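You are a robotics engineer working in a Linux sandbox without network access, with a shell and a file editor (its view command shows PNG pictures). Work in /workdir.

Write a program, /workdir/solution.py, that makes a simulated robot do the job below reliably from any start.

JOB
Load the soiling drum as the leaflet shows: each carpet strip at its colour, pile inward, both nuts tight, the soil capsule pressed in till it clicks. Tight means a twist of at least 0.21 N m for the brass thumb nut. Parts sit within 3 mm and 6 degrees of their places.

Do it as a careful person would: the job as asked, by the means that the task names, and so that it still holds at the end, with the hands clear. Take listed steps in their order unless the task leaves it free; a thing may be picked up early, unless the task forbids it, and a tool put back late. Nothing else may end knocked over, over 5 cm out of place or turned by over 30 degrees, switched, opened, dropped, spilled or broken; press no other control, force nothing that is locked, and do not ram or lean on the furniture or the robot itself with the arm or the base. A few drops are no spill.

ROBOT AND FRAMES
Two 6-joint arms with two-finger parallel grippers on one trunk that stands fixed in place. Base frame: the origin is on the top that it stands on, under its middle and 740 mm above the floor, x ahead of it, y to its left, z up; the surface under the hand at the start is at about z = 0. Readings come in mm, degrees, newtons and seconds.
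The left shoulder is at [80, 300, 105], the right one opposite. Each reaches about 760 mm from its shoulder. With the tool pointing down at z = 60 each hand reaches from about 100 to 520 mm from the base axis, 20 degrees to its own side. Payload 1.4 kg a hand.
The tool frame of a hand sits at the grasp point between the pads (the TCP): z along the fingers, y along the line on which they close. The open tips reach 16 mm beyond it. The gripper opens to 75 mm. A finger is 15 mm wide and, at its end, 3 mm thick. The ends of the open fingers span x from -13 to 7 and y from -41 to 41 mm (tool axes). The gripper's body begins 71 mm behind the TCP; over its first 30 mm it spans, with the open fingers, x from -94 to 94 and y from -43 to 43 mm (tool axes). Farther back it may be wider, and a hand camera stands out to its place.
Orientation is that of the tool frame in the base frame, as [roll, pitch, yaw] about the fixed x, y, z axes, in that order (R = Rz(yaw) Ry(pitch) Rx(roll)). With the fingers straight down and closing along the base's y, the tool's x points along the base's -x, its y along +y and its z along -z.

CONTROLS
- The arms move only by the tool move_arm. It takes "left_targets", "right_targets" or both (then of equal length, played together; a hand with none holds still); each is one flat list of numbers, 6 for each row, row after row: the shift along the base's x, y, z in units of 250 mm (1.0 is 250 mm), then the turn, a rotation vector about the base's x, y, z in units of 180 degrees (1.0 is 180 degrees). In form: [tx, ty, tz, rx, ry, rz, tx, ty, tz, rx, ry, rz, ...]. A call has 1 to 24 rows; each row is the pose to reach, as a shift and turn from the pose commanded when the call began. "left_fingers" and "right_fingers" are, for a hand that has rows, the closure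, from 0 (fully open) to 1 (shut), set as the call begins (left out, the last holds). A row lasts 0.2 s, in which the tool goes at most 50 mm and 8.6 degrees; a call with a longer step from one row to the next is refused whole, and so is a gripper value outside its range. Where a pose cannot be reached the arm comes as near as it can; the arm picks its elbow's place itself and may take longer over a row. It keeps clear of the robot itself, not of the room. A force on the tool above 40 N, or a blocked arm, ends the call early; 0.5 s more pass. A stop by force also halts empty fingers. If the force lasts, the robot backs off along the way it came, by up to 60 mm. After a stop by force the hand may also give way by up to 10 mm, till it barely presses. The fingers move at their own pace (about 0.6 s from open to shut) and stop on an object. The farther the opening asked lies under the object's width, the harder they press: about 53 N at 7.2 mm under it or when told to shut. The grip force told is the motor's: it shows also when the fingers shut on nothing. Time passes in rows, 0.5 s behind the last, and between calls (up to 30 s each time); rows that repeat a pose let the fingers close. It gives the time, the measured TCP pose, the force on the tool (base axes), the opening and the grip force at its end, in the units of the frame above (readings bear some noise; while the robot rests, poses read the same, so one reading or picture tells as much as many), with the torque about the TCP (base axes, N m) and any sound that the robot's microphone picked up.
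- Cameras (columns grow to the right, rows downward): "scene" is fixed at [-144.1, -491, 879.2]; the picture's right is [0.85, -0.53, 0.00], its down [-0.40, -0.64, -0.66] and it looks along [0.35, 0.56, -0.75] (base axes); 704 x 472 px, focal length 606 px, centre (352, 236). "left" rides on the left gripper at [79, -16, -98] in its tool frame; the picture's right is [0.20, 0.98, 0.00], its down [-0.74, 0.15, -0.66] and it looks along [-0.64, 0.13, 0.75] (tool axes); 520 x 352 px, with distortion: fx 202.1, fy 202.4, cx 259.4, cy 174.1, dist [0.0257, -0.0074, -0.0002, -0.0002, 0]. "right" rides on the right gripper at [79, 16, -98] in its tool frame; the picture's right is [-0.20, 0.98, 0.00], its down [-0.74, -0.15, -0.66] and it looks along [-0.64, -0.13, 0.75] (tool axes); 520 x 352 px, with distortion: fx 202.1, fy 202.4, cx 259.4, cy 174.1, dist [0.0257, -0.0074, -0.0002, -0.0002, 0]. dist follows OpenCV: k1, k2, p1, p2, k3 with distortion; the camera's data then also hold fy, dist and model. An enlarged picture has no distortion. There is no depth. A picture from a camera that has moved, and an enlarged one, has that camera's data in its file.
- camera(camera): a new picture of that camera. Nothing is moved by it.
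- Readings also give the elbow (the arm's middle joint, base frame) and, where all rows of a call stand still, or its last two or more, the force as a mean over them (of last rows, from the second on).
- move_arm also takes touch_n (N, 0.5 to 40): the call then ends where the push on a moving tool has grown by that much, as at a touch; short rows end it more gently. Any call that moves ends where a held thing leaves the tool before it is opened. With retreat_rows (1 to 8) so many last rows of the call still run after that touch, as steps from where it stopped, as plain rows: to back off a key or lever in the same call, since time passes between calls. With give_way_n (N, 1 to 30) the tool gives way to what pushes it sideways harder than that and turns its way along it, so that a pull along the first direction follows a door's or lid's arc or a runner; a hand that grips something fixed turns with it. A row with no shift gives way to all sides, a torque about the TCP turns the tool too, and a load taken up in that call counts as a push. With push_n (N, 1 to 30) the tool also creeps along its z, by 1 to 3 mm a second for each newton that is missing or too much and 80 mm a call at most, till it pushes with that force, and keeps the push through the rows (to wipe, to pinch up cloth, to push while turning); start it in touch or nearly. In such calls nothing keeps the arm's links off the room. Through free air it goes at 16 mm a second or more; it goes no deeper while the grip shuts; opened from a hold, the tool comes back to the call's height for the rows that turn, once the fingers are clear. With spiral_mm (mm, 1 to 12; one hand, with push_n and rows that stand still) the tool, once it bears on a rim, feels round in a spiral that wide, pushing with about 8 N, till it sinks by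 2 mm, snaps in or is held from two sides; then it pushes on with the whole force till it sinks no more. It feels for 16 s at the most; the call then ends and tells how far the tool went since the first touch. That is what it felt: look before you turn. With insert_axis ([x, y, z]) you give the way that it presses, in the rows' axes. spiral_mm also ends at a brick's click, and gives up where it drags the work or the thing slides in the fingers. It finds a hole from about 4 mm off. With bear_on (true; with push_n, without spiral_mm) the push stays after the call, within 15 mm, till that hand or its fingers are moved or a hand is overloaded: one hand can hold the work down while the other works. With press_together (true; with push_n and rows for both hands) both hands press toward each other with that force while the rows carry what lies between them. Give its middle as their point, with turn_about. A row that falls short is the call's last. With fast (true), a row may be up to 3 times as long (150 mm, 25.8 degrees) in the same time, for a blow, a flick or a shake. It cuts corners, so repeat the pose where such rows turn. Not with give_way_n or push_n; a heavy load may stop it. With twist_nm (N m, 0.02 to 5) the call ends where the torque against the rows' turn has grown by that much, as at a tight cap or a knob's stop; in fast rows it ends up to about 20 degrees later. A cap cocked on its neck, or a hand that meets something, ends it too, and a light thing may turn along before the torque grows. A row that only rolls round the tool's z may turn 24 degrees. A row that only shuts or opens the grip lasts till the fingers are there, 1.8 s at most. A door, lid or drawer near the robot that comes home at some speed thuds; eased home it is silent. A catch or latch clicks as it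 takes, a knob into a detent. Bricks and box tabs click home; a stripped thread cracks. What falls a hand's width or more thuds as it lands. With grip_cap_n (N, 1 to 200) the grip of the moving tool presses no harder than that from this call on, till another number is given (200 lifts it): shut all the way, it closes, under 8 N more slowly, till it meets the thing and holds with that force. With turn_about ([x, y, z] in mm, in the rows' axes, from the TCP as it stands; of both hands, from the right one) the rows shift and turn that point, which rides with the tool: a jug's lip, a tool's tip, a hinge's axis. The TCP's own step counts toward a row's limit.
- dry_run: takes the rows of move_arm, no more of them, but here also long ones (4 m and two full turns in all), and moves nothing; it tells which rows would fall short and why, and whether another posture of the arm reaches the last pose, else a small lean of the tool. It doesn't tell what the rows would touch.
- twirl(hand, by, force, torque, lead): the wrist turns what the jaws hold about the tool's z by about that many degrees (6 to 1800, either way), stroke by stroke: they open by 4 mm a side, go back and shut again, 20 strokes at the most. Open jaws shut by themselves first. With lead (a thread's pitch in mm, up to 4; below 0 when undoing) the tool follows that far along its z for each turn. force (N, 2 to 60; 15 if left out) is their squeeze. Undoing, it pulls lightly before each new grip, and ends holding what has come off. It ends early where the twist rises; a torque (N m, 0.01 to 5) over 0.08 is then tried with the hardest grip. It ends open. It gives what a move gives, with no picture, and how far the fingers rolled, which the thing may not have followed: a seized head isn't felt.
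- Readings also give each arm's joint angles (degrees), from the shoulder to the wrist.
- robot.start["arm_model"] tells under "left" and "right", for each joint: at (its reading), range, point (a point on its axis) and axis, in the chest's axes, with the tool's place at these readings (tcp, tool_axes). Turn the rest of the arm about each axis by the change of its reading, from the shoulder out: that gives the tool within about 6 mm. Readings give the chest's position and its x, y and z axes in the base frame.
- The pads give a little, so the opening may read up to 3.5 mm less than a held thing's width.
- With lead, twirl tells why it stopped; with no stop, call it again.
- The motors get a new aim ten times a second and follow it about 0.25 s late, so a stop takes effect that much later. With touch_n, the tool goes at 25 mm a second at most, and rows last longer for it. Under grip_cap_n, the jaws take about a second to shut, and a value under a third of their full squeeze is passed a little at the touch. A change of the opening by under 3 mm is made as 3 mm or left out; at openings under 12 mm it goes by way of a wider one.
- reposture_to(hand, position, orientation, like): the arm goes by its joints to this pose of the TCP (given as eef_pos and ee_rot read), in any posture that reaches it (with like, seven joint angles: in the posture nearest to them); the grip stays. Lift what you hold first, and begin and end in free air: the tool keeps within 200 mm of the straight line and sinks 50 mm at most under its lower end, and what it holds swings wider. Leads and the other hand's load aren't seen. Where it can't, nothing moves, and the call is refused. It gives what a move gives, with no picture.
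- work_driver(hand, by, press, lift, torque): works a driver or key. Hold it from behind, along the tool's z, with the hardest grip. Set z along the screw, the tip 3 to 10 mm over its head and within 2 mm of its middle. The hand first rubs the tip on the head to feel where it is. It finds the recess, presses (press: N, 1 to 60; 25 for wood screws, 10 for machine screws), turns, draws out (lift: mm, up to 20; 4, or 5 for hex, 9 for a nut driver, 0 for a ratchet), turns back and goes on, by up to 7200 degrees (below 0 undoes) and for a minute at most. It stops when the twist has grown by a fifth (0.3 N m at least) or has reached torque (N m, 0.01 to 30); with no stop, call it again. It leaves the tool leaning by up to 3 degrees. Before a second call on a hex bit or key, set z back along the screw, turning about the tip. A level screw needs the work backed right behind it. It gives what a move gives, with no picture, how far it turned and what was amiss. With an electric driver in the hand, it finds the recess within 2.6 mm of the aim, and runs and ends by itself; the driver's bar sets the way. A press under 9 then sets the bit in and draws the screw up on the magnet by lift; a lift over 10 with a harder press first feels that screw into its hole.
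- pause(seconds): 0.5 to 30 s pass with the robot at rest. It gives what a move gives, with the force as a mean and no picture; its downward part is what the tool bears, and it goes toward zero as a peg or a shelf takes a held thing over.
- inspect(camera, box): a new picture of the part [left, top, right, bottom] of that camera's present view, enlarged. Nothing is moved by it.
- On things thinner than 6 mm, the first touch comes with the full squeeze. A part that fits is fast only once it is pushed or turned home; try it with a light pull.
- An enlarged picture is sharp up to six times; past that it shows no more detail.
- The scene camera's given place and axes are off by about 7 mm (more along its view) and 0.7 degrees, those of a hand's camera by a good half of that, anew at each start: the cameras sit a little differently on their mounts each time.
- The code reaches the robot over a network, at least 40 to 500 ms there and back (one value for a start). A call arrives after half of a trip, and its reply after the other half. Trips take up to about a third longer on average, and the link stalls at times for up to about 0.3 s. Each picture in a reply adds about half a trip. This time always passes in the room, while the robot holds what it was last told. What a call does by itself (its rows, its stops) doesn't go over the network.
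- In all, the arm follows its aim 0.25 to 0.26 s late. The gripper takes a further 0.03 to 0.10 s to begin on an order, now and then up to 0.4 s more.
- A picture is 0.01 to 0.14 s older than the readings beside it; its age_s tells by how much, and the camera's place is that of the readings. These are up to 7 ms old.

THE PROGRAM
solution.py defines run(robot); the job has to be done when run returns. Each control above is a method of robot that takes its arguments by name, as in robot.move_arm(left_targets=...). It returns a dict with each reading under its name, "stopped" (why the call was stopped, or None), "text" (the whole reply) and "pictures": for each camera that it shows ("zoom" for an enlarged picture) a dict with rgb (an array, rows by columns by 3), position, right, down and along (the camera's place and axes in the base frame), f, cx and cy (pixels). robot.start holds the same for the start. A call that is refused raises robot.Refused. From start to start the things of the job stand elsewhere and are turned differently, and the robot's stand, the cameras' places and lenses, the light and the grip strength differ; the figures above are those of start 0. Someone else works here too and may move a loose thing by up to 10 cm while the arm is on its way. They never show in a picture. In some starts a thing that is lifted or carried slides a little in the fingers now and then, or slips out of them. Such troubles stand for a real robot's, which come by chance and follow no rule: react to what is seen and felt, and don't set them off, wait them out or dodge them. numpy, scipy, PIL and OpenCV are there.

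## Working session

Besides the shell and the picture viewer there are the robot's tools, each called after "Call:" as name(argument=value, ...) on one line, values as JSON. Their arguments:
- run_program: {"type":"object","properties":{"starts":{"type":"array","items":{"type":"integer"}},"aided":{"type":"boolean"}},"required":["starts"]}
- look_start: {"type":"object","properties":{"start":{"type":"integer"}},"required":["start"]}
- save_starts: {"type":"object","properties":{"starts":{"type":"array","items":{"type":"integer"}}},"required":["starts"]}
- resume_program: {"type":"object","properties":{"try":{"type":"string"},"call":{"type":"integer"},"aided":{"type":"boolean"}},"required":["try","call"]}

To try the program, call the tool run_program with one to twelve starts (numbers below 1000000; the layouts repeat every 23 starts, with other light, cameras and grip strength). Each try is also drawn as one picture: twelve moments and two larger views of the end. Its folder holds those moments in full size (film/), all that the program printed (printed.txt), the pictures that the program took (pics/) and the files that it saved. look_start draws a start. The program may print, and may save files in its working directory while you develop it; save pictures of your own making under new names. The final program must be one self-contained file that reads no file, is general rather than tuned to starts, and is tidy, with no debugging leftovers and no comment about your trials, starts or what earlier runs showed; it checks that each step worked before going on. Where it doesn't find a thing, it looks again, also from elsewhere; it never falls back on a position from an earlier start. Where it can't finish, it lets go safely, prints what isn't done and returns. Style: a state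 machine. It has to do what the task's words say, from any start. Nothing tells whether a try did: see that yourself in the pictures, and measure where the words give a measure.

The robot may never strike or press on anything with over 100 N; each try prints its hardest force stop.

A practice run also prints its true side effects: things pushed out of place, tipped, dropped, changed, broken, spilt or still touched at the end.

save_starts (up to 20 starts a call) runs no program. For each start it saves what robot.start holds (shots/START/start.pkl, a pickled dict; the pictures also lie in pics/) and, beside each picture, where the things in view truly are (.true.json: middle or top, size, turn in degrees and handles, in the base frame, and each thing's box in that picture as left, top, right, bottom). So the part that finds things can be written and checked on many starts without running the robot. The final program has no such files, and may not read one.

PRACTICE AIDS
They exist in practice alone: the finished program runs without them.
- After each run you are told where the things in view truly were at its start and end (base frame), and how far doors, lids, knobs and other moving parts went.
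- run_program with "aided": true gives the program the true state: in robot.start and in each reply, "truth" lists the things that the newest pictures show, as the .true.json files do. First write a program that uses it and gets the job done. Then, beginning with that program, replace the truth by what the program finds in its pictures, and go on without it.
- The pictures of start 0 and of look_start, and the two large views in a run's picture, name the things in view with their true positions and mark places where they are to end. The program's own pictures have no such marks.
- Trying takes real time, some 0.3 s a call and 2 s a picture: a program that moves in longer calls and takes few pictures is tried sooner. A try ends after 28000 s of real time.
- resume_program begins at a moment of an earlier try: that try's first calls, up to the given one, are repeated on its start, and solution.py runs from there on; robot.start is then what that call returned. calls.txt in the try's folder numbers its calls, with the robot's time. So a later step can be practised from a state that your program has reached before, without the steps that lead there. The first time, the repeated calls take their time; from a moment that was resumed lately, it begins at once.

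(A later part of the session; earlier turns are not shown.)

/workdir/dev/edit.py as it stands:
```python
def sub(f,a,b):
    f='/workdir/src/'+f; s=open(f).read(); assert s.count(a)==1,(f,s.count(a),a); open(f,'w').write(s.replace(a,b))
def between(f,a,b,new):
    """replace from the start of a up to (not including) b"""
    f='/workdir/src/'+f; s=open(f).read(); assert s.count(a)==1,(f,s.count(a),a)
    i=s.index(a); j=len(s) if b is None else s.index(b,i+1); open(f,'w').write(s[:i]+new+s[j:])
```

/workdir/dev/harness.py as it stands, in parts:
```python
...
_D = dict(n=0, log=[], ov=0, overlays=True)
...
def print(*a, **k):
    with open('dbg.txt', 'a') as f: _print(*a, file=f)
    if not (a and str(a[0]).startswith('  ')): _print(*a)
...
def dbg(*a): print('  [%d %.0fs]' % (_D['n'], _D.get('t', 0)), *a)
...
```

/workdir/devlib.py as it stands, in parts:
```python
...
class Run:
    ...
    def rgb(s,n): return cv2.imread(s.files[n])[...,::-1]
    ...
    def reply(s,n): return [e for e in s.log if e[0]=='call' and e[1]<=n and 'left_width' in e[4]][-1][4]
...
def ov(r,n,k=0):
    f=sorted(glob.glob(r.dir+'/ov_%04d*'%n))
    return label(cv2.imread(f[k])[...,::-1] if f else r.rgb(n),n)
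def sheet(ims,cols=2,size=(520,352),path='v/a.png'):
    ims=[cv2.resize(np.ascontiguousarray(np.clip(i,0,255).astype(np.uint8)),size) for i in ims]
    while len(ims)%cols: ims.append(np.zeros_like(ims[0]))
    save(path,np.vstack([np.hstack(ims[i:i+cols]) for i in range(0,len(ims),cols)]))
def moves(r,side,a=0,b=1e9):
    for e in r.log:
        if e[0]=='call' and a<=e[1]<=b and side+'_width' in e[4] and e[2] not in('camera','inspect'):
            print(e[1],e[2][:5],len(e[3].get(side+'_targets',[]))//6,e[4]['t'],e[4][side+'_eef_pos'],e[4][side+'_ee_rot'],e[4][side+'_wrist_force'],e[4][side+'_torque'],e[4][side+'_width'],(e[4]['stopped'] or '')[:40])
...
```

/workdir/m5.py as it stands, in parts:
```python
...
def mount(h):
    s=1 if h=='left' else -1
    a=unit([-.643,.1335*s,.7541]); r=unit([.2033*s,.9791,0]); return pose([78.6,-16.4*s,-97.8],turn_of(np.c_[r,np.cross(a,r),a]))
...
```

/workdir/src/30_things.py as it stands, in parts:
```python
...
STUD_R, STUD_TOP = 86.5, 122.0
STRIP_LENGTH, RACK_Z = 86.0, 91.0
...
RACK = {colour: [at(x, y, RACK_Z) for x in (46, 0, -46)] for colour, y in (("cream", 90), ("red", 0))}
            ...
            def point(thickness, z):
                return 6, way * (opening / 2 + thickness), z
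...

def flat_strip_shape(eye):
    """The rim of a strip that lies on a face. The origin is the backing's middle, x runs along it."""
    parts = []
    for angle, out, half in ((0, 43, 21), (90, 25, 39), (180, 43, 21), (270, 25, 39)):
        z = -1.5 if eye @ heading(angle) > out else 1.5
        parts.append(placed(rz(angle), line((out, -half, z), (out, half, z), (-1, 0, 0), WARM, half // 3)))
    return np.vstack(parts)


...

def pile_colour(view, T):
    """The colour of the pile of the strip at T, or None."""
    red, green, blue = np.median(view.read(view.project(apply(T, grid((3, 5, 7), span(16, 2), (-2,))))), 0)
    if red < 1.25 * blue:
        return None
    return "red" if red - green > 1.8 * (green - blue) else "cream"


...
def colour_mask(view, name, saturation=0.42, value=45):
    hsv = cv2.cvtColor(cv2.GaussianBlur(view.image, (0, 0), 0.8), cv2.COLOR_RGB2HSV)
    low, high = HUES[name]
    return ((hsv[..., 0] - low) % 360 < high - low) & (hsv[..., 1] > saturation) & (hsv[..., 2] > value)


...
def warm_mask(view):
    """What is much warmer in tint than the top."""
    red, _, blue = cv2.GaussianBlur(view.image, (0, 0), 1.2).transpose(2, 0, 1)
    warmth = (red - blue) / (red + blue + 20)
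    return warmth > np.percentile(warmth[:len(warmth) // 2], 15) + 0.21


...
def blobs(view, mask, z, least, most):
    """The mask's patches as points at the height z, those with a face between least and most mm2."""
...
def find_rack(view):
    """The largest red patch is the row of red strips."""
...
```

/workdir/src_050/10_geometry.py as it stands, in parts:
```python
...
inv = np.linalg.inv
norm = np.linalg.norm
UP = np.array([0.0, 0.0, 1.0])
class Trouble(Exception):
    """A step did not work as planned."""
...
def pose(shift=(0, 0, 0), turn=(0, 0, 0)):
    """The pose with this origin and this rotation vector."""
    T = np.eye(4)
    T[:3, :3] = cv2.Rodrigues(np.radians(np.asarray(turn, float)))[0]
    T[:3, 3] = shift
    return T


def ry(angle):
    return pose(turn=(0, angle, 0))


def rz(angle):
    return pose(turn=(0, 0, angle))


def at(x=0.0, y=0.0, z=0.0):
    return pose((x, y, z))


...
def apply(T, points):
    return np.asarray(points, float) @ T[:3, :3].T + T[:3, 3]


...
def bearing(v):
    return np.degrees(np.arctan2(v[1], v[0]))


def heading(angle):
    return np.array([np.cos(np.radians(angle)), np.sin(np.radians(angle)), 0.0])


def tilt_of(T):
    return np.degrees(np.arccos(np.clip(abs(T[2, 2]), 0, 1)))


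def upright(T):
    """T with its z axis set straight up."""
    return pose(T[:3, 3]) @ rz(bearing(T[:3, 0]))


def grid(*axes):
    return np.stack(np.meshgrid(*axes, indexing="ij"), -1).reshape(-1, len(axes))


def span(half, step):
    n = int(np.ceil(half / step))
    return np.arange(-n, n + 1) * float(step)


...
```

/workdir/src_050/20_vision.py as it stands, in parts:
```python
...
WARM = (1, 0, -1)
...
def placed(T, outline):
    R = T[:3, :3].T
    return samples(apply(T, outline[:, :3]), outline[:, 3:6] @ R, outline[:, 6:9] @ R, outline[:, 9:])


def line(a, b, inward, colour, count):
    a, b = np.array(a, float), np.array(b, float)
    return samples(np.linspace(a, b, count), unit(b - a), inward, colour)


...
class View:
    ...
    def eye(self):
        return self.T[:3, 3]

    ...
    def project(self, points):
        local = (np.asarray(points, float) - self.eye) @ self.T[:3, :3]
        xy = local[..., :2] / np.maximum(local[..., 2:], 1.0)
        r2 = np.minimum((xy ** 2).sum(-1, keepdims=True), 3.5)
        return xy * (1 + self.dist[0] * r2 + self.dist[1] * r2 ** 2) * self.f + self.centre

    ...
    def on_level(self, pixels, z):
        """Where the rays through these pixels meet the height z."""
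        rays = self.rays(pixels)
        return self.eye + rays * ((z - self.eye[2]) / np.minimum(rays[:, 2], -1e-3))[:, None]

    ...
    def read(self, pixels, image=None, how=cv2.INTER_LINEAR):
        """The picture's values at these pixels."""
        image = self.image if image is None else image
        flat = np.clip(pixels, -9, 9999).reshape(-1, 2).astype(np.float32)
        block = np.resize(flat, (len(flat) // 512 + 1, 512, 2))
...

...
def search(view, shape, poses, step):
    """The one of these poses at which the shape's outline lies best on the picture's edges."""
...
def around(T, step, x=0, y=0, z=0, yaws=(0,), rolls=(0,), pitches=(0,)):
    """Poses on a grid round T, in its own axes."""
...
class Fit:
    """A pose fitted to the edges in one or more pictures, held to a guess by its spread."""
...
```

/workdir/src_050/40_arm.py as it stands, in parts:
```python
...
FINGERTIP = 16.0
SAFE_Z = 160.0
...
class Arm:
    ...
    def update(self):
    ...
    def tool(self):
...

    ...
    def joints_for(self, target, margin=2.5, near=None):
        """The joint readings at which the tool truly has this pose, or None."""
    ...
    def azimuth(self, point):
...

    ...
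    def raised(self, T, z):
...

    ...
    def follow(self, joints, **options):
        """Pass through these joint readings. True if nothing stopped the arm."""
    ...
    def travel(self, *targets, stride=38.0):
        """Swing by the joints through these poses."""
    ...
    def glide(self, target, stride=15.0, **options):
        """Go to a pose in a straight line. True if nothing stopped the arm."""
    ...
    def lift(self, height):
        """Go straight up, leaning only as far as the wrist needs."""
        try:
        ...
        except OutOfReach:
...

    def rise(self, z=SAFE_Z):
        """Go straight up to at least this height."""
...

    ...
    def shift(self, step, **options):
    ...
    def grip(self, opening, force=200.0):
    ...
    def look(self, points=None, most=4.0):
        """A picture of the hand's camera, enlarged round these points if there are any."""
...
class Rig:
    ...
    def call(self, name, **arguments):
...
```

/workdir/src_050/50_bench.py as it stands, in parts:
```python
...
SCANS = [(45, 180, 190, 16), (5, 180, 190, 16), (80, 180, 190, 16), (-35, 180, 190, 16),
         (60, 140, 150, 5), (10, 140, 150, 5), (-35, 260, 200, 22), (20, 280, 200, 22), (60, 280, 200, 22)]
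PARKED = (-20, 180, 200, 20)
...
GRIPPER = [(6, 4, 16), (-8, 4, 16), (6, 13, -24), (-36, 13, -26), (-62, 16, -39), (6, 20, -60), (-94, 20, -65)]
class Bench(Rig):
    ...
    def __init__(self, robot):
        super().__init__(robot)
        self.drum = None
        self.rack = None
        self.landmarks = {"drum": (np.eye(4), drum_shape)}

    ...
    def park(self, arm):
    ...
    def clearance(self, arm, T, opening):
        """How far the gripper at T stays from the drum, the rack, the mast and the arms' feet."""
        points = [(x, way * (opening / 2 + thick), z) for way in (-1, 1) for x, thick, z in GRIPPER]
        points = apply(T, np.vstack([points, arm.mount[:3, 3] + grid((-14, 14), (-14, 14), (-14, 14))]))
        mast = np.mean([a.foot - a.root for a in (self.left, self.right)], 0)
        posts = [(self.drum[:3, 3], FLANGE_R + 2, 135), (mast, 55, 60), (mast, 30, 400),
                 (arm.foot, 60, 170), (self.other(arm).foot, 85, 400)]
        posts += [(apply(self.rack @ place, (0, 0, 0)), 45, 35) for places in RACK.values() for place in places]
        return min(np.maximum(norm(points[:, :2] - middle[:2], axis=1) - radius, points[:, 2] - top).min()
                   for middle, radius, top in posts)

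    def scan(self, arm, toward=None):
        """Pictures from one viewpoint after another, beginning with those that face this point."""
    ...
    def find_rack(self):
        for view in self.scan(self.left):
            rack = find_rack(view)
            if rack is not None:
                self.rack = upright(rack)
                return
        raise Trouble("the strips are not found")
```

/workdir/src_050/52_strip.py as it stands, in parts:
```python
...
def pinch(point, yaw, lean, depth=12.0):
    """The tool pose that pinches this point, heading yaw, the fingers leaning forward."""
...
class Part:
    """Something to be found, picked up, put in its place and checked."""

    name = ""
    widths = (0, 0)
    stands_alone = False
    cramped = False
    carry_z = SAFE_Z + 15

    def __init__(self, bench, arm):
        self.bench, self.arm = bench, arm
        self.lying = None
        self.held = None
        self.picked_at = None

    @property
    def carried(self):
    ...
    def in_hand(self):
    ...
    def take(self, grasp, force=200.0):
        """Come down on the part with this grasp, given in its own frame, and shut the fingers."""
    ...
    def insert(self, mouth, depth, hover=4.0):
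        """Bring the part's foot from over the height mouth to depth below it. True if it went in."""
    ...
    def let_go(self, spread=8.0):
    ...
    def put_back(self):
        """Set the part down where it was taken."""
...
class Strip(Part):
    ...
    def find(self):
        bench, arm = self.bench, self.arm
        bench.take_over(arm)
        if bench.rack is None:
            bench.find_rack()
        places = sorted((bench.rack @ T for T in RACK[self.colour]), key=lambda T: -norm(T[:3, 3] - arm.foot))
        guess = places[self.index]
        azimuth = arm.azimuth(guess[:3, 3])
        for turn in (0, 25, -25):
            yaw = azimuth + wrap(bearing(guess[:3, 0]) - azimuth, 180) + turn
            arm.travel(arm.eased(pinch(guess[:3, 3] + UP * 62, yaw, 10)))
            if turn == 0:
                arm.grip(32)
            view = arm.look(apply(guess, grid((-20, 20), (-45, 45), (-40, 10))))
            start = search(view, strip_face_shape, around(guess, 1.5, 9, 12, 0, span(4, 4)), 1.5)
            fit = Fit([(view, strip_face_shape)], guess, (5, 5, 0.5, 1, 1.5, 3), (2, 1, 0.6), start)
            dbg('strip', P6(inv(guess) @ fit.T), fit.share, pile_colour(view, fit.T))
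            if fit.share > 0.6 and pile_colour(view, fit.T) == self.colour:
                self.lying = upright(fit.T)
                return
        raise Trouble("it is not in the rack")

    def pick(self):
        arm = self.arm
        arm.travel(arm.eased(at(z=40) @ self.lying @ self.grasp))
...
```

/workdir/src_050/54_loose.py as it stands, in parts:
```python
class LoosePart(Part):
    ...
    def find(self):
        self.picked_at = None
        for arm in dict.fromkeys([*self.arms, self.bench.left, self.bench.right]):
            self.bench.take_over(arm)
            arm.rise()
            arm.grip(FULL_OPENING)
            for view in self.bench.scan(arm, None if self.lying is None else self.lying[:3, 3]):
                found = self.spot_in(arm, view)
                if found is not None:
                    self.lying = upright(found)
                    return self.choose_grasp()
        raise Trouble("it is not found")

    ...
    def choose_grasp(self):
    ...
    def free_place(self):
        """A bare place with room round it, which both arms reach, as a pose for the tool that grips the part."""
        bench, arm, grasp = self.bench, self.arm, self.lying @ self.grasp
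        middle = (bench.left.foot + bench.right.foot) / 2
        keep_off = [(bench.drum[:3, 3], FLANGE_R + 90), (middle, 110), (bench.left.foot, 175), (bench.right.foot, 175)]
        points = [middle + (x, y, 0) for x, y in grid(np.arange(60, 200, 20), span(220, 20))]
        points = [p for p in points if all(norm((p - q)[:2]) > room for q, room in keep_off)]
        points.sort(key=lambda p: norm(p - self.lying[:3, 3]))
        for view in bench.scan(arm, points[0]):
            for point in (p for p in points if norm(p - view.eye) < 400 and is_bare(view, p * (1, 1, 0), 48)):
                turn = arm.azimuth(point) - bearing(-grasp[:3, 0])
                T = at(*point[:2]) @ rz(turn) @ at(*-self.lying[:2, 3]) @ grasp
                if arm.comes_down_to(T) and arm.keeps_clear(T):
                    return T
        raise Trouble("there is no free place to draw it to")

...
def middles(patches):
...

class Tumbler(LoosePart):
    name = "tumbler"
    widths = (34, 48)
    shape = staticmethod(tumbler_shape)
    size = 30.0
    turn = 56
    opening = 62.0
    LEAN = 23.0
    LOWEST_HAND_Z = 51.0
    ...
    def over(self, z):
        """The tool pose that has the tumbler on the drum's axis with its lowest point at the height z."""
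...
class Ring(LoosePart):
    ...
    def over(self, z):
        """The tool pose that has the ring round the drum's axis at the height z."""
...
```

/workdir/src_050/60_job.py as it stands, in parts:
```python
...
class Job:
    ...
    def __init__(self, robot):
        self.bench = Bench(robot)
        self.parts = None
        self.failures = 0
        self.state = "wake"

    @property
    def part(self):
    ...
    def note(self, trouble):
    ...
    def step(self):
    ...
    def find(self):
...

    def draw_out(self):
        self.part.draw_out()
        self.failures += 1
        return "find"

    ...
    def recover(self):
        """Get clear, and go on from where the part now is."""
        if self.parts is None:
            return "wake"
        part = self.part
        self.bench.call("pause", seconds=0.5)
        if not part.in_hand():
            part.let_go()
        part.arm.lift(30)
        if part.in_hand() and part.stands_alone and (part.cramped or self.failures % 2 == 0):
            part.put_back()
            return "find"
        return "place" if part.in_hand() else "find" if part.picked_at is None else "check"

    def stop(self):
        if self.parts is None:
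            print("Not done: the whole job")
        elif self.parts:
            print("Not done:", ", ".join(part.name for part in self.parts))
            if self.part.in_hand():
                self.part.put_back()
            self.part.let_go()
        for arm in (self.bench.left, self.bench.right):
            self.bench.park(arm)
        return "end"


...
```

```bash
cd /workdir && cat > v/e1.py <<'E'
import sys; sys.path.insert(0,'dev')
from edit import *
between('30_things.py','def flat_strip_shape(eye):','def pile_colour','''def flat_strip_shape(eye, pile_up=False):
    """The rim of a strip that lies on a face. The origin is the backing's middle, x runs along it, z up."""
    parts = []
    for angle, out, pile, half in ((0, 43, 40, 18), (90, 25, 19.5, 37), (180, 43, 40, 18), (270, 25, 19.5, 37)):
        corners = [(out, -1.5), (out, 1.5)] + [(pile, 9.5)] * pile_up
        x, z = max(corners, key=lambda corner: (corner[0] - eye @ heading(angle)) / (eye[2] - corner[1]))
        parts.append(placed(rz(angle), line((x, -half, z), (x, half, z), (-1, 0, 0), WARM, half // 3)))
    return np.vstack(parts)


def speckle(view, T):
    """How grainy the upper face of the flat strip at T is. The pile is, the back is not."""
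    patch = view.read(view.project(apply(T, grid(span(24, 2), span(10, 2), (5,)))), view.image.mean(-1))
    return np.median(np.abs(np.diff(patch))) / patch.mean()


''')
sub('50_bench.py','''         (60, 140, 150, 5), (10, 140, 150, 5), (-35, 260, 200, 22), (20, 280, 200, 22), (60, 280, 200, 22)]''',
'''         (60, 140, 150, 5), (10, 140, 150, 5), (-35, 260, 200, 22), (20, 280, 200, 22), (60, 280, 200, 22),
         (0, 370, 190, 18)]''')
sub('50_bench.py','''        self.rack = None
''','''        self.rack = {}
        self.standing = {}
''')
sub('50_bench.py','''        """How far the gripper at T stays from the drum, the rack, the mast and the arms' feet."""
        points = [(x, way * (opening / 2 + thick), z) for way in (-1, 1) for x, thick, z in GRIPPER]
        points = apply(T, np.vstack([points, arm.mount[:3, 3] + grid((-14, 14), (-14, 14), (-14, 14))]))
''','''        """How far the gripper at T stays from the drum, the rack, its strips, the mast and the arms' feet."""
        fingers = [(x, way * (opening / 2 + thick), z) for way in (-1, 1) for x, thick, z in GRIPPER]
        camera = arm.mount[:3, 3] + grid((-14, 14), (-14, 14), (-14, 14))
        points = apply(T, np.vstack([fingers, grid((-30, 0, 30), (-25, 0, 25), (-71,)), camera]))
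''')
sub('50_bench.py','''        posts += [(apply(self.rack @ place, (0, 0, 0)), 45, 35) for places in RACK.values() for place in places]
''','''        posts += [(place[:3, 3], 25, RACK_Z) for place in self.standing.values()]
        if T[2, 3] < 32:
            posts += [(place[:3, 3], 45, 35) for place in self.rack.values()]
''')
sub('50_bench.py','''        for view in self.scan(self.left):
            rack = find_rack(view)
            if rack is not None:
                self.rack = upright(rack)
                return
''','''        """Note the strips' places by colour and number, the far ones first."""
        for view in self.scan(self.left):
            rack = find_rack(view)
            if rack is not None:
                for colour, places in RACK.items():
                    places = sorted(upright(rack) @ places, key=lambda T: -norm(T[:3, 3] - self.left.foot))
                    self.rack.update({(colour, index): T for index, T in enumerate(places)})
                self.standing = dict(self.rack)
                return
''')
sub('52_strip.py','''        if bench.rack is None:
            bench.find_rack()
        places = sorted((bench.rack @ T for T in RACK[self.colour]), key=lambda T: -norm(T[:3, 3] - arm.foot))
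        guess = places[self.index]
''','''        if not bench.rack:
            bench.find_rack()
        guess = bench.rack[self.colour, self.index]
''')
sub('52_strip.py','''                self.lying = upright(fit.T)
                return
        raise Trouble("it is not in the rack")
''','''                self.lying = upright(fit.T)
                bench.standing.pop((self.colour, self.index), None)
                return
        self.fallen = self.lying is not None
        raise Trouble("it is not in the rack")
''')
sub('52_strip.py','''    cramped = False
''','''    cramped = False
    fallen = False
''')
sub('54_loose.py','''                    self.lying = upright(found)
                    return self.choose_grasp()''','''                    self.lying = upright(found) if tilt_of(found) < 6 else found
                    return self.choose_grasp()''')
sub('54_loose.py','''        bench, arm, grasp = self.bench, self.arm, self.lying @ self.grasp
        middle =''','''        bench, arm = self.bench, self.arm
        middle =''')
sub('54_loose.py','''                turn = arm.azimuth(point) - bearing(-grasp[:3, 0])
                T = at(*point[:2]) @ rz(turn) @ at(*-self.lying[:2, 3]) @ grasp
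''','''                T = at(*point[:2], self.level) @ rz(arm.azimuth(point) - bearing(-self.grasp[:3, 0])) @ self.grasp
''')
sub('54_loose.py','''class Tumbler(LoosePart):''','''class FallenStrip(LoosePart):
    """A strip that lies on a face. The left hand lays it out, the right one holds it up for the left."""

    widths = (44, 54)
    size = 48.0
    turn = 90
    opening = 68.0
    force = 18.0
    carry_z = SAFE_Z
    pile_up = False

    def __init__(self, strip):
        super().__init__(strip.bench, strip.bench.left, strip.bench.right)
        self.name, self.strip, self.lying = strip.name, strip, strip.lying

    @property
    def level(self):
        return 1.5 if self.pile_up else 9.5

    def shape(self, eye):
        return flat_strip_shape(eye, self.pile_up)

    def spots(self, view):
        mask = (warm_mask(view) & ~colour_mask(view, "orange", 0.7)).astype(np.uint8)
        for T in self.bench.standing.values():
            corners = view.project(apply(T, grid((-5, 13), (-28, 28), (-70, 3))))
            cv2.fillConvexPoly(mask, cv2.convexHull(corners.astype(np.int32)), 0)
        mask = cv2.morphologyEx(mask, cv2.MORPH_OPEN, np.ones((11, 11), np.uint8))
        return middles(blobs(view, mask, self.level, 700, 7000))

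    def fit(self, view, guess, reach, turn):
        """It may lie on the top or on the rack, or lean on that."""
        tints, ray = view.tints(0.2), view.eye - guess[:3, 3]
        rises, pitches = ((0, 14, 28), (-25, 0, 25)) if turn else ((0,), (0,))
        poses = [around(pose(ray * z / ray[2]) @ guess, 5, reach, reach, 0, span(turn, 9), (0,), pitches) for z in rises]
        start = search(tints, self.shape, np.concatenate(poses), 5)
        self.pile_up = speckle(view, start) > 0.02
        start = search(tints, self.shape, around(start, 2.5, 5, 5, 10, span(6, 3), span(10, 10), span(14, 7)), 2.5)
        fit = Fit([(tints, self.shape)], start, (5, 5, 8, 8, 8, 5), (4, 2.5, 1.5, 1), contrast=5)
        dbg('fit', self.name, P6(fit.T), tilt_of(fit.T), fit.hits, round(fit.share, 2), speckle(view, start))
        if fit.share < 0.72 or fit.hits < 22 or tilt_of(fit.T) > 36:
            return None
        if fit.T[2, 3] > 15 or tilt_of(fit.T) > 10:
            return fit.T
        return pose(view.on_level(view.project(fit.T[:3, 3]), self.level)[0]) @ rz(bearing(fit.T[:3, 0]))

    def across(self, end, along, lean):
        """The grasp by the long edges, the fingertips just under the backing."""
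        return self.lying @ rz(end) @ pinch((along, 0, max(-3.5, -self.level)), 0, lean, FINGERTIP)

    def grasps(self):
        if self.lying[2, 3] < 15 and tilt_of(self.lying) < 6:
            for lean, end in grid((8, 16), (0, 180)):
                yield self.bench.right, self.across(end, -12, lean)

    def rough_grasps(self):
        for lean, along, end in grid((8, 0, 16, -10, 26, -20, 36), (-12, -28, 4, 20), (0, 180)):
            yield self.bench.left, self.across(end, along, lean)

    def hand_over(self):
        """The left hand takes the held strip by its upper end."""
        strip, arm = self.strip, self.strip.arm
        guess = self.carried @ rz(180 * (self.held[0, 0] > 0)) @ at(x=43) @ ry(90) @ rz(180 * self.pile_up)
        arm.travel(arm.raised(guess @ at(z=45) @ strip.grasp, 240))
        arm.grip(44)
        arm.travel(guess @ at(z=45) @ strip.grasp, stride=20)
        view = arm.look(apply(guess, grid((-20, 25), (-40, 40), (-100, 15)))).tints(0.4)
        start = search(view, strip_edge_shape, around(guess, 2, 12, 8, 10, (0,), (0,), span(6, 2)), 2)
        fit = Fit([(view, strip_edge_shape)], guess, (8, 4, 5, 2, 4, 2), (3, 2, 1, 0.5), start, 4)
        dbg('offered', P6(inv(guess) @ fit.T), fit.hits, round(fit.share, 2))
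        if fit.share < 0.4:
            raise Trouble("it is not seen in the right hand")
        strip.lying, in_rack = fit.T, strip.picked_at
        strip.take(strip.grasp)
        strip.picked_at = in_rack

    def place(self):
        arm, left = self.arm, self.bench.left
        arm.rise()
        arm.travel(pinch((arm.foot + left.foot) / 2 + (110, 0, 120), arm.azimuth(left.foot) + 15, 68, 0))
        try:
            self.hand_over()
        except Trouble:
            self.strip.let_go(20)
            left.lift(50)
            self.bench.park(left)
            raise
        self.let_go(16)
        arm.shift(-70 * arm.tool[:3, 2])

    def check(self):
        self.bench.park(self.arm)
        return self.strip.in_hand()


class Tumbler(LoosePart):''')
sub('60_job.py','''        self.failures = 0
        return "find" if self.parts else "stop"
''','''        self.failures = 0
        return "stop" if not self.parts else "place" if self.part.in_hand() else "find"
''')
sub('60_job.py','''        part = self.part
        self.bench.call("pause", seconds=0.5)
''','''        part = self.part
        if part.fallen and self.falls < self.TRIES:
            part.fallen, self.falls, self.failures = False, self.falls + 1, 0
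            self.parts.insert(0, FallenStrip(part))
            return "find"
        self.bench.call("pause", seconds=0.5)
''')
sub('60_job.py','''        self.failures = 0
        self.state = "wake"''','''        self.failures = 0
        self.falls = 0
        self.state = "wake"''')
E
python3 v/e1.py && grep -n "rack" src/5[46]*.py src/6*.py; cat src/10_geometry.py | sed -n 25,108p
```

```text
src/54_loose.py:166:        """It may lie on the top or on the rack, or lean on that."""
src/54_loose.py:207:        strip.lying, in_rack = fit.T, strip.picked_at
src/54_loose.py:209:        strip.picked_at = in_rack


class OutOfReach(Trouble):
    """An arm cannot get to a pose."""


# ---------------------------------------------------------------- geometry

def pose(shift=(0, 0, 0), turn=(0, 0, 0)):
    """The pose with this origin and this rotation vector."""
    T = np.eye(4)
    T[:3, :3] = cv2.Rodrigues(np.radians(np.asarray(turn, float)))[0]
    T[:3, 3] = shift
    return T


def ry(angle):
    return pose(turn=(0, angle, 0))


def rz(angle):
    return pose(turn=(0, 0, angle))


def at(x=0.0, y=0.0, z=0.0):
    return pose((x, y, z))


def turn_of(R):
    return Rotation.from_matrix(R[:3, :3]).as_rotvec(degrees=True)


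def gap(A, B):
    """Shift and turn, in world axes, that take pose A to pose B."""
    return np.r_[B[:3, 3] - A[:3, 3], turn_of(B[:3, :3] @ A[:3, :3].T)]


def nudged(T, step):
    """T shifted, and turned about its own origin, in world axes."""
    out = pose(turn=step[3:]) @ T
    out[:3, 3] = T[:3, 3] + step[:3]
    return out


def apply(T, points):
    return np.asarray(points, float) @ T[:3, :3].T + T[:3, 3]


def unit(v):
    v = np.asarray(v, float)
    return v / (norm(v, axis=-1, keepdims=True) + 1e-12)


def wrap(angle, period=360.0):
    return (angle + period / 2) % period - period / 2


def bearing(v):
    return np.degrees(np.arctan2(v[1], v[0]))


def heading(angle):
    return np.array([np.cos(np.radians(angle)), np.sin(np.radians(angle)), 0.0])


def tilt_of(T):
    return np.degrees(np.arccos(np.clip(abs(T[2, 2]), 0, 1)))


def upright(T):
    """T with its z axis set straight up."""
    return pose(T[:3, 3]) @ rz(bearing(T[:3, 0]))


def grid(*axes):
    return np.stack(np.meshgrid(*axes, indexing="ij"), -1).reshape(-1, len(axes))


def span(half, step):
    n = int(np.ceil(half / step))
    return np.arange(-n, n + 1) * float(step)


FINGERS_DOWN = ry(180)
```

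```bash
cd /workdir && cat > v/e2.py <<'E'
import sys; sys.path.insert(0,'dev')
from edit import *
sub('54_loose.py','max(-3.5, -self.level)','max(-4.5, -self.lying[2, 3])')
sub('60_job.py','''        if part.fallen and self.falls < self.TRIES:
            part.fallen, self.falls, self.failures = False, self.falls + 1, 0
            self.parts.insert(0, FallenStrip(part))
            return "find"
''','''        if part.fallen and self.falls < self.TRIES:
            return "find_fallen"
''')
sub('60_job.py','''    def draw_out(self):''','''    def find_fallen(self):
        """A strip that has toppled is a step of its own, which ends with the strip in the left hand."""
        self.part.fallen = False
        strip = FallenStrip(self.part)
        strip.find()
        self.parts.insert(0, strip)
        self.falls, self.failures = self.falls + 1, 0
        return "draw_out" if strip.cramped else "pick"

    def draw_out(self):''')
sub('60_job.py','''", ".join(part.name for part in self.parts))''','''", ".join(dict.fromkeys(part.name for part in self.parts)))''')
E
python3 v/e2.py; cat > dev/dropstrip.py <<'E'
def tell(tag):
    dbg(tag,[(t['name'][:5],np.round(t['centre']).tolist(),round(t['yaw']),round(t['tilt'])) for t in _D.get('truth',[]) if 'strip' in t['name'] and (abs(t['centre'][2]-48.5)>1.5 or t['tilt']>4)])
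def main(job):
    import random
    rnd=random.Random(int(abs(job.bench.reply['left_eef_pos'][2]*100+job.bench.reply['right_eef_pos'][2]*1000)))
    todo=set() if RESUME else {'cream strip %d'%rnd.randint(1,3),'red strip %d'%rnd.randint(1,3)}
    if RESUME and not isinstance(job.bench.rack,dict):
        b=job.bench; rack=b.rack; b.rack={}; job.falls=0
        for colour, places in RACK.items():
            places = sorted(rack @ places, key=lambda T: -norm(T[:3, 3] - b.left.foot))
            b.rack.update({(colour, index): T for index, T in enumerate(places)})
        b.standing={(p.colour,p.index):b.rack[p.colour,p.index] for p in job.parts[1:] if isinstance(p,Strip)}
        job.state='find'
    lost=False
    while job.state!='end':
        if job.state=='place' and job.part.name in todo:
            p=job.part; arm=p.arm; todo.remove(p.name); b=job.bench
            if rnd.random()<0.6:
                h=rnd.uniform(0,50); share=-h
                arm.lift(h); arm.load_width=0
                arm.glide(arm.raised(arm.tool,arm.tool[2,3]+40),20,left_fingers=0.7)
            else:
                arm.rise(185); arm.travel(arm.raised(arm.tool,p.carry_z))
                q=arm.joints_for(p.over(STUD_TOP+10),0.0); share=rnd.uniform(0,0.45)
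                path=list(np.linspace(arm.q,q,31)[1:]); k=int(share*30)
                if k: arm.follow(path[:k])
                arm.load_width=0
                arm.follow(path[k:k+6],left_fingers=0.7)
            arm.grip(0)
            print('DROP',p.name,round(share,2))
            job.note('dropped'); job.state='recover'; lost=True
        if job.state=='stop' and job.parts and isinstance(job.part,(Strip,FallenStrip)) and todo:
            name=job.part.name; print('GIVEN UP',name)
            if job.part.in_hand(): job.part.put_back()
            job.parts=[p for p in job.parts if p.name!=name]; job.failures=0; job.state='find'
        if job.state=='secure' and isinstance(job.part,Strip) and not todo:
            print('DONE',job.part.name); job.parts=[]; job.state='stop'
        if job.parts and isinstance(job.part,Tumbler): job.parts=[]; job.state='stop'
        job.step()
        if job.parts and isinstance(job.part,FallenStrip): tell('TRUTH')
E
ls runs/050_start428/state*dropped* runs/050_start431/state*dropped* runs/050_start430/state*dropped*; python3 build.py dropstrip 'runs/050_start428/state_009*_dropped*'
```

```text
runs/050_start428/state_0095_dropped.pkl
runs/050_start428/state_0170_dropped.pkl
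runs/050_start430/state_0067_dropped.pkl
runs/050_start430/state_0171_dropped.pkl
runs/050_start431/state_0066_dropped.pkl
runs/050_start431/state_0165_dropped.pkl
/workdir/runs/050_start428/state_0095_dropped.pkl
```

Call:
resume_program(try="050_start428", call=95, aided=true)

```text
start 428: the program ran to its end; ended at 191 s after 13 calls; force stops 0; side effects: none; picture: runs/052_start428/film.png
truly, at the start (base frame, mm): cream carpet strip middle [312.0, 285.0, 48.0], turned -90.0 degrees; red carpet strip middle [312.0, 375.0, 48.0], turned -90.0 degrees; cream carpet strip middle [358.0, 285.0, 48.0], turned -90.0 degrees; red carpet strip middle [358.0, 375.0, 48.0], turned -90.0 degrees; cream carpet strip middle [404.0, 285.0, 48.0], turned -90.0 degrees; red carpet strip middle [404.0, 375.0, 48.0], turned -90.0 degrees; studded tumbler middle [163.0, -220.0, 19.0], turned -116.0 degrees; orange seal ring middle [362.0, 510.0, 8.0], turned -94.0 degrees; clear drum lid middle [376.0, -156.0, 17.0], turned -90.0 degrees; brass thumb nut middle [89.0, 2.0, 10.0], turned -67.0 degrees; brass thumb nut middle [228.0, -72.0, 10.0], turned -125.0 degrees; soil capsule middle [240.0, 440.0, 34.0], turned -90.0 degrees; leaflet middle [592.0, 180.0, 133.0], turned -90.0 degrees; notebook middle [575.0, -370.0, 7.0], turned -86.0 degrees; soiling drum middle [295.0, 110.0, 61.0], turned -90.0 degrees
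truly, at the end (base frame, mm): cream carpet strip middle [312.0, 285.0, 48.0], turned -90.0 degrees; red carpet strip middle [312.0, 375.0, 48.0], turned -90.0 degrees; cream carpet strip middle [398.0, 285.0, 33.0], turned -90.0 degrees; red carpet strip middle [358.0, 375.0, 48.0], turned -90.0 degrees; cream carpet strip middle [346.0, 110.0, 49.0], turned -91.0 degrees; red carpet strip middle [404.0, 375.0, 48.0], turned -90.0 degrees; orange seal ring middle [362.0, 510.0, 8.0], turned -94.0 degrees; clear drum lid middle [376.0, -156.0, 17.0], turned -90.0 degrees; brass thumb nut middle [228.0, -72.0, 10.0], turned -125.0 degrees; soil capsule middle [240.0, 440.0, 34.0], turned -90.0 degrees; soiling drum middle [295.0, 110.0, 61.0], turned -90.0 degrees; leaflet middle [592.0, 180.0, 133.0], turned -90.0 degrees; notebook middle [575.0, -370.0, 7.0], turned -86.0 degrees
cream strip 2, find: it is not in the rack
Traceback (most recent call last):
  File "solution.py", line 2368, in run
    main(job)
    ~~~~^^^^^
  File "solution.py", line 2413, in main
    job.step()
    ~~~~~~~~^^
  File "solution.py", line 2198, in step
    self.state = getattr(self, self.state)()
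                 ~~~~~~~~~~~~~~~~~~~~~~~~~^^
  File "solution.py", line 2231, in find_fallen
    strip.find()
    ~~~~~~~~~~^^
  File "solution.py", line 1410, in find
    found = self.spot_in(arm, view)
  File "solution.py", line 1398, in spot_in
    found = self.fit(arm.look(self.extent(guess, 30)), guess, 20, self.turn)
  File "solution.py", line 1518, in fit
    start = search(tints, self.shape, around(start, 2.5, 5, 5, 10, span(6, 3), span(10, 10), span(14, 7)), 2.5)
  File "solution.py", line 264, in search
    outline = shape(apply(inv(middle), view.eye))
  File "solution.py", line 1501, in shape
    return flat_strip_shape(eye, self.pile_up)
  File "solution.py", line 436, in flat_strip_shape
    corners = [(out, -1.5), (out, 1.5)] + [(pile, 9.5)] * pile_up
                                          ~~~~~~~~~~~~~~^~~~~~~~~
TypeError: can't multiply sequence by non-int of type 'numpy.bool'

real 21 s cpu 1 s calls 108 robot 190 s
```

```bash
cd /workdir && python3 - <<'E'
import sys; sys.path.insert(0,'dev')
from edit import *
sub('30_things.py','[(out, -1.5), (out, 1.5)] + [(pile, 9.5)] * pile_up','[(out, -1.5), (out, 1.5), (pile, 9.5 if pile_up else 0)]')
E
python3 build.py dropstrip 'runs/050_start428/state_009*_dropped*'
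```

```text
/workdir/runs/050_start428/state_0095_dropped.pkl
```

Call:
resume_program(try="050_start428", call=95, aided=true)

```text
start 428: the program ran to its end; ended at 449 s after 175 calls; force stops 0; side effects: none; picture: runs/053_start428/film.png
truly, at the start (base frame, mm): cream carpet strip middle [312.0, 285.0, 48.0], turned -90.0 degrees; red carpet strip middle [312.0, 375.0, 48.0], turned -90.0 degrees; cream carpet strip middle [358.0, 285.0, 48.0], turned -90.0 degrees; red carpet strip middle [358.0, 375.0, 48.0], turned -90.0 degrees; cream carpet strip middle [404.0, 285.0, 48.0], turned -90.0 degrees; red carpet strip middle [404.0, 375.0, 48.0], turned -90.0 degrees; studded tumbler middle [163.0, -220.0, 19.0], turned -116.0 degrees; orange seal ring middle [362.0, 510.0, 8.0], turned -94.0 degrees; clear drum lid middle [376.0, -156.0, 17.0], turned -90.0 degrees; brass thumb nut middle [89.0, 2.0, 10.0], turned -67.0 degrees; brass thumb nut middle [228.0, -72.0, 10.0], turned -125.0 degrees; soil capsule middle [240.0, 440.0, 34.0], turned -90.0 degrees; leaflet middle [592.0, 180.0, 133.0], turned -90.0 degrees; notebook middle [575.0, -370.0, 7.0], turned -86.0 degrees; soiling drum middle [295.0, 110.0, 61.0], turned -90.0 degrees
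truly, at the end (base frame, mm): cream carpet strip middle [312.0, 285.0, 48.0], turned -90.0 degrees; red carpet strip middle [312.0, 375.0, 48.0], turned -90.0 degrees; cream carpet strip middle [270.0, 155.0, 49.0], turned -150.0 degrees; red carpet strip middle [358.0, 375.0, 48.0], turned -90.0 degrees; cream carpet strip middle [346.0, 110.0, 49.0], turned -91.0 degrees; red carpet strip middle [404.0, 375.0, 48.0], turned -90.0 degrees; orange seal ring middle [362.0, 510.0, 8.0], turned -94.0 degrees; clear drum lid middle [376.0, -156.0, 17.0], turned -90.0 degrees; brass thumb nut middle [89.0, 2.0, 10.0], turned -67.0 degrees; soil capsule middle [240.0, 440.0, 34.0], turned -90.0 degrees; soiling drum middle [295.0, 110.0, 61.0], turned -90.0 degrees; notebook middle [575.0, -370.0, 7.0], turned -86.0 degrees; leaflet middle [592.0, 180.0, 133.0], turned -90.0 degrees
cream strip 2, find: it is not in the rack
cream strip 2, pick: it is no longer where it was
cream strip 2, pick: the fingers met something
DONE cream strip 2
real 358 s cpu 11 s calls 270 robot 448 s
```

```bash
cd /workdir && grep -v "stopped\|every row\|would fall\|stops so far" runs/053_start428/dbg.txt | cut -c1-190 | head -90
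```

```text
  [95 0s] == find cream strip 2
  [98 178s] strip [ 6.14 -2.98 -0.01  0.23 -0.13  1.17] 0.14285714285714285 cream
  [100 180s] strip [-4.89  9.96  0.02  0.22  0.09  0.62] 0.21428571428571427 cream
  [102 183s] strip [-7.92 -8.55  0.03 -0.38  0.15 -2.86] 0.14285714285714285 cream
cream strip 2, find: it is not in the rack
  [102 183s] == recover cream strip 2
  [102 183s] == find_fallen cream strip 2
  [106 188s] fit cream strip 2 [421.23 298.72  21.49   1.36  22.99   3.85] 23.029118622635675 17 0.47 0.1951065
  [109 191s] fit cream strip 2 [391.08 295.97  28.63  -1.55  -4.48  -0.1 ] 4.739377225519949 33 0.92 0.15108714
  [110 191s] grasp left True [376.85 295.98  39.97] -0.039064217055946225 7.999999999999981
  [110 191s] TRUTH [('cream', [398.0, 285.0, 33.0], -90, 90)]
  [110 191s] == draw_out cream strip 2
  [116 198s] place [ 95.52 121.95  12.84]
  [120 206s] fit cream strip 2 [392.47 296.16  27.01  -0.12   1.67   0.94] 1.6739014972024662 33 0.92 0.18813209
  [122 208s] fit cream strip 2 [392.3  296.79  27.26  -0.11   1.41   1.08] 1.413548741651069 32 0.89 0.17483051
  [128 218s] take cream strip 2 49.6 [-0.2   0.37 -0.8   0.04  0.13 -0.02]
  [136 236s] TRUTH [('cream', [103.0, 105.0, 5.0], -166, 90)]
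  [136 236s] == find cream strip 2
  [143 244s] fit cream strip 2 [ 99.13 110.07  -0.91  -0.97   3.26 -75.29] 3.1607843765675567 35 0.97 0.112059616
  [146 250s] grasp right False [102.37  97.73  15.84] 104.64816993135874 8.000000000000027
  [146 250s] TRUTH [('cream', [103.0, 105.0, 5.0], -166, 90)]
  [146 250s] == pick cream strip 2
  [150 259s] fit cream strip 2 [101.4  114.64   0.11  -0.45  -1.18 -75.52] 1.17321461362399 35 0.97 0.1216394
  [152 261s] fit cream strip 2 [102.77 101.25  -0.38 -17.07  -4.46 -79.88] 16.239973013739284 6 0.17 0.011758347
cream strip 2, pick: it is no longer where it was
  [152 261s] TRUTH [('cream', [154.0, 61.0, 5.0], -166, 90)]
  [152 261s] == recover cream strip 2
  [154 264s] TRUTH [('cream', [154.0, 61.0, 5.0], -166, 90)]
  [154 264s] == find cream strip 2
  [182 307s] fit cream strip 2 [150.83  65.67   0.03  -3.52   0.   -75.95] 3.271719359483282 34 0.94 0.12201596
  [183 307s] grasp right False [154.01  50.76  15.84] 104.07517135028797 7.999999999999981
  [183 307s] TRUTH [('cream', [154.0, 61.0, 5.0], -166, 90)]
  [183 307s] == pick cream strip 2
  [187 315s] fit cream strip 2 [150.6   71.55  -0.96  -0.76  -1.09 -75.44] 1.2374828760300702 36 1.0 0.121242195
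  [189 317s] fit cream strip 2 [151.58  72.53  -0.7   -0.65  -1.25 -75.53] 1.3089335666178308 36 1.0 0.12892032
cream strip 2, pick: the fingers met something
  [194 325s] TRUTH [('cream', [154.0, 61.0, 5.0], -166, 90)]
  [194 325s] == recover cream strip 2
  [196 328s] TRUTH [('cream', [154.0, 61.0, 5.0], -166, 90)]
  [196 328s] == find cream strip 2
  [224 371s] fit cream strip 2 [231.89 -49.88  -3.79  -3.42  41.67  27.91] 41.3782425281869 6 0.17 0.030374339
  [225 371s] fit cream strip 2 [150.92  68.65  -4.09  -0.69  -0.72 -75.58] 0.9283553343289432 36 1.0 0.1210734
  [226 371s] grasp right False [153.98  48.56  15.38] 104.41706165875868 15.999999999999995
  [226 371s] TRUTH [('cream', [154.0, 61.0, 5.0], -166, 90)]
  [226 371s] == pick cream strip 2
  [230 380s] fit cream strip 2 [151.12  73.16  -0.34  -0.54  -1.01 -75.34] 1.0681164448710287 35 0.97 0.1265652
  [232 382s] fit cream strip 2 [152.4   73.58  -0.89  -0.66  -0.95 -75.52] 1.076786167017858 35 0.97 0.12976149
  [237 391s] take cream strip 2 49.2 [-0.01  1.21  0.79  0.36  0.29 -0.18]
  [238 392s] TRUTH [('cream', [151.0, 56.0, 13.0], -166, 89)]
  [238 392s] == place cream strip 2
  [244 404s] offered [ 7.92 -1.5  -0.58 -0.76 -0.16  0.39] 40 0.71
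  [248 412s] take cream strip 2 9.6 [-0.98 -0.67  0.68 -0.06  0.25 -0.17]
  [250 416s] TRUTH [('cream', [143.0, 13.0, 128.0], -168, 142)]
  [250 416s] == check cream strip 2
  [252 422s] TRUTH [('cream', [143.0, 13.0, 128.0], -168, 142)]
  [252 422s] == secure cream strip 2
  [252 422s] == place cream strip 2
  [256 427s] drum left [-0.08  0.24 -0.43  0.18  0.13  0.11] 218 0.84
  [257 427s] held [-0.03  0.17  0.36 -0.64 -0.19  0.  ] [  0.26  -0.79 -85.64] 0.77 9.6
  [261 434s] aim [-0.22 -0.88 -0.11  0.06 -0.13  0.32]
  [263 437s] down 45 0.6756892127444587 [ 0.1 -0.4  0.3]
  [264 440s] down 8.223746512559657 1.2188619829497611 [ 0.8 -1.3  1.6]
  [266 444s] == check cream strip 2
  [267 444s] drum left [ 0.45 -1.4   1.33 -0.22 -0.16 -0.17] 236 0.86
  [268 444s] check [ 0.43 -0.15 -0.26  0.06  0.    0.05] 1.0 cream
DONE cream strip 2
  [269 446s] == stop 
real 358 s cpu 11 s calls 270 robot 448 s
```

```bash
cd /workdir && rm -f v/a.png && python3 - <<'E'
from devlib import *
r=Run('053_start428')
sheet([ov(r,122),ov(r,189),ov(r,244),ov(r,257,0),ov(r,268),r.rgb(267)],3)
moves(r,'right',187,198); moves(r,'right',238,253); moves(r,'left',243,252)
E
```

```text
188 move_ 3 317.4 [172.4, 17.1, 42.7] [174.1, 4.0, -76.5] [-0.8, 0.2, 0.5] [0.02, -0.01, 0.01] 67.6 
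190 move_ 2 319.3 [172.7, 18.9, 32.8] [174.2, 4.2, -76.5] [0.0, -0.1, -0.2] [0.01, -0.01, 0.0] 67.6 
191 move_ 5 320.9 [172.2, 17.2, 26.8] [174.1, 3.6, -76.5] [0.6, -0.7, 0.6] [-0.03, 0.03, 0.0] 67.6 stopped in row 4 (right hand): the force
192 move_ 3 322.4 [172.7, 19.5, 23.3] [174.8, 4.6, -77.0] [-1.5, -1.0, 4.5] [0.35, -0.36, 0.02] 67.2 
193 move_ 3 323.8 [171.0, 18.5, 23.9] [174.8, 4.0, -76.8] [-0.3, -0.3, -0.7] [-0.02, 0.05, -0.03] 67.6 stopped in row 3 (right hand): the force
194 move_ 3 325.4 [172.5, 18.4, 21.9] [174.9, 4.3, -76.5] [-2.1, 0.5, 3.1] [0.05, -0.34, -0.01] 67.4 
195 pause 0 326.6 [172.5, 18.3, 21.8] [174.9, 4.3, -76.5] [-1.9, 0.4, 2.5] [0.08, -0.28, 0.01] 67.4 
196 move_ 3 328.0 [175.1, 17.4, 41.4] [174.2, 3.5, -76.5] [0.4, 0.7, -0.2] [0.0, -0.02, 0.0] 67.6 
197 move_ 7 330.4 [177.4, 23.6, 162.1] [175.5, 5.7, -76.3] [1.6, 3.7, 1.2] [-0.03, 0.07, -0.01] 67.6 
198 move_ 18 334.8 [214.1, -352.6, 194.4] [177.7, 12.6, 159.1] [1.0, 1.0, 0.3] [-0.05, -0.05, -0.05] 67.6 
238 move_ 2 392.5 [171.8, 11.7, 23.7] [172.9, 11.0, -77.7] [-0.3, -0.5, 0.5] [0.02, 0.01, -0.01] 49.2 
239 move_ 8 394.9 [177.4, 18.5, 160.9] [173.4, 11.6, -77.5] [-0.5, -1.2, -0.8] [0.03, 0.05, 0.0] 49.2 
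240 move_ 10 397.8 [161.9, -22.1, 104.6] [163.6, 63.8, -91.0] [1.0, 0.3, 0.2] [0.02, -0.01, 0.02] 49.2 
241 move_ 0 400.6 [161.9, -22.1, 104.5] [163.6, 63.8, -91.0] [0.0, 0.8, 0.5] [-0.03, -0.01, 0.03] 49.2 
242 move_ 0 402.6 [161.9, -22.1, 104.5] [163.6, 63.8, -91.0] [0.8, 0.9, 0.7] [0.02, -0.03, 0.01] 49.2 
243 move_ 0 404.2 [161.9, -22.2, 104.4] [163.5, 63.8, -91.0] [-0.2, 0.6, 0.0] [-0.03, 0.02, 0.05] 49.2 
245 move_ 0 406.7 [161.9, -22.2, 104.4] [163.5, 63.8, -91.0] [0.6, -0.1, 0.3] [-0.02, 0.01, 0.03] 49.2 
246 move_ 0 408.0 [161.8, -22.2, 104.4] [163.5, 63.8, -91.0] [-0.1, -0.1, -0.1] [0.01, -0.02, -0.02] 49.2 
247 move_ 0 409.9 [161.8, -22.2, 104.3] [163.5, 63.8, -91.0] [0.6, 0.1, -0.5] [0.0, -0.02, -0.01] 49.2 
248 move_ 0 411.9 [161.8, -22.3, 104.3] [163.5, 63.8, -91.1] [0.4, 0.7, 1.0] [-0.05, 0.01, -0.07] 49.2 
249 move_ 5 413.9 [161.3, -22.6, 103.9] [163.3, 63.6, -91.2] [-0.1, 0.0, -0.3] [-0.01, -0.01, -0.02] 65.0 
250 move_ 6 415.9 [175.1, -77.0, 137.8] [160.6, 65.5, -94.2] [-0.3, 0.4, -0.2] [-0.05, -0.01, 0.02] 65.0 
251 move_ 2 417.2 [176.8, -76.5, 152.8] [160.7, 65.9, -94.2] [-0.9, 0.8, -0.4] [0.0, -0.01, -0.03] 65.0 
252 move_ 18 421.6 [212.9, -351.5, 196.2] [177.4, 12.5, 159.4] [0.3, 0.9, -0.2] [0.0, 0.0, 0.0] 65.0 
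253 move_ 0 422.8 [212.9, -351.5, 196.3] [177.4, 12.5, 159.4] [0.1, 0.5, 0.2] [0.01, -0.01, 0.0] 65.0 
243 move_ 4 404.2 [138.2, 80.3, 191.6] [-142.1, 9.6, -158.0] [0.7, -0.3, -0.2] [-0.03, 0.01, 0.04] 44.0 
245 move_ 4 406.7 [145.0, 48.3, 178.7] [-141.6, 9.1, -157.7] [0.0, 0.2, 0.1] [0.02, -0.01, -0.01] 44.0 
246 move_ 2 408.0 [144.1, 46.6, 177.8] [-141.7, 8.8, -157.6] [0.7, -0.4, -0.3] [-0.02, 0.01, -0.01] 44.0 
247 move_ 5 409.9 [143.8, 45.8, 162.9] [-141.9, 8.9, -158.0] [-0.5, -0.5, -0.6] [0.02, -0.02, 0.02] 44.0 
248 move_ 5 411.9 [143.5, 45.7, 163.1] [-141.9, 8.5, -158.1] [0.3, -0.3, 0.7] [0.02, 0.05, 0.0] 9.6 
249 move_ 0 413.9 [143.5, 45.7, 163.0] [-141.9, 8.5, -158.1] [-0.2, -0.1, 0.4] [-0.01, 0.01, 0.03] 9.6 
250 move_ 0 415.9 [143.5, 45.7, 163.0] [-141.9, 8.5, -158.1] [-0.7, 0.4, 0.1] [-0.01, -0.03, 0.01] 9.6 
251 move_ 0 417.2 [143.5, 45.7, 163.0] [-141.9, 8.5, -158.1] [-0.5, 0.9, 0.7] [0.0, 0.02, 0.02] 9.6 
252 move_ 0 421.6 [143.5, 45.7, 162.9] [-141.9, 8.5, -158.1] [0.0, 1.0, 0.7] [0.0, 0.04, 0.02] 9.6 
```

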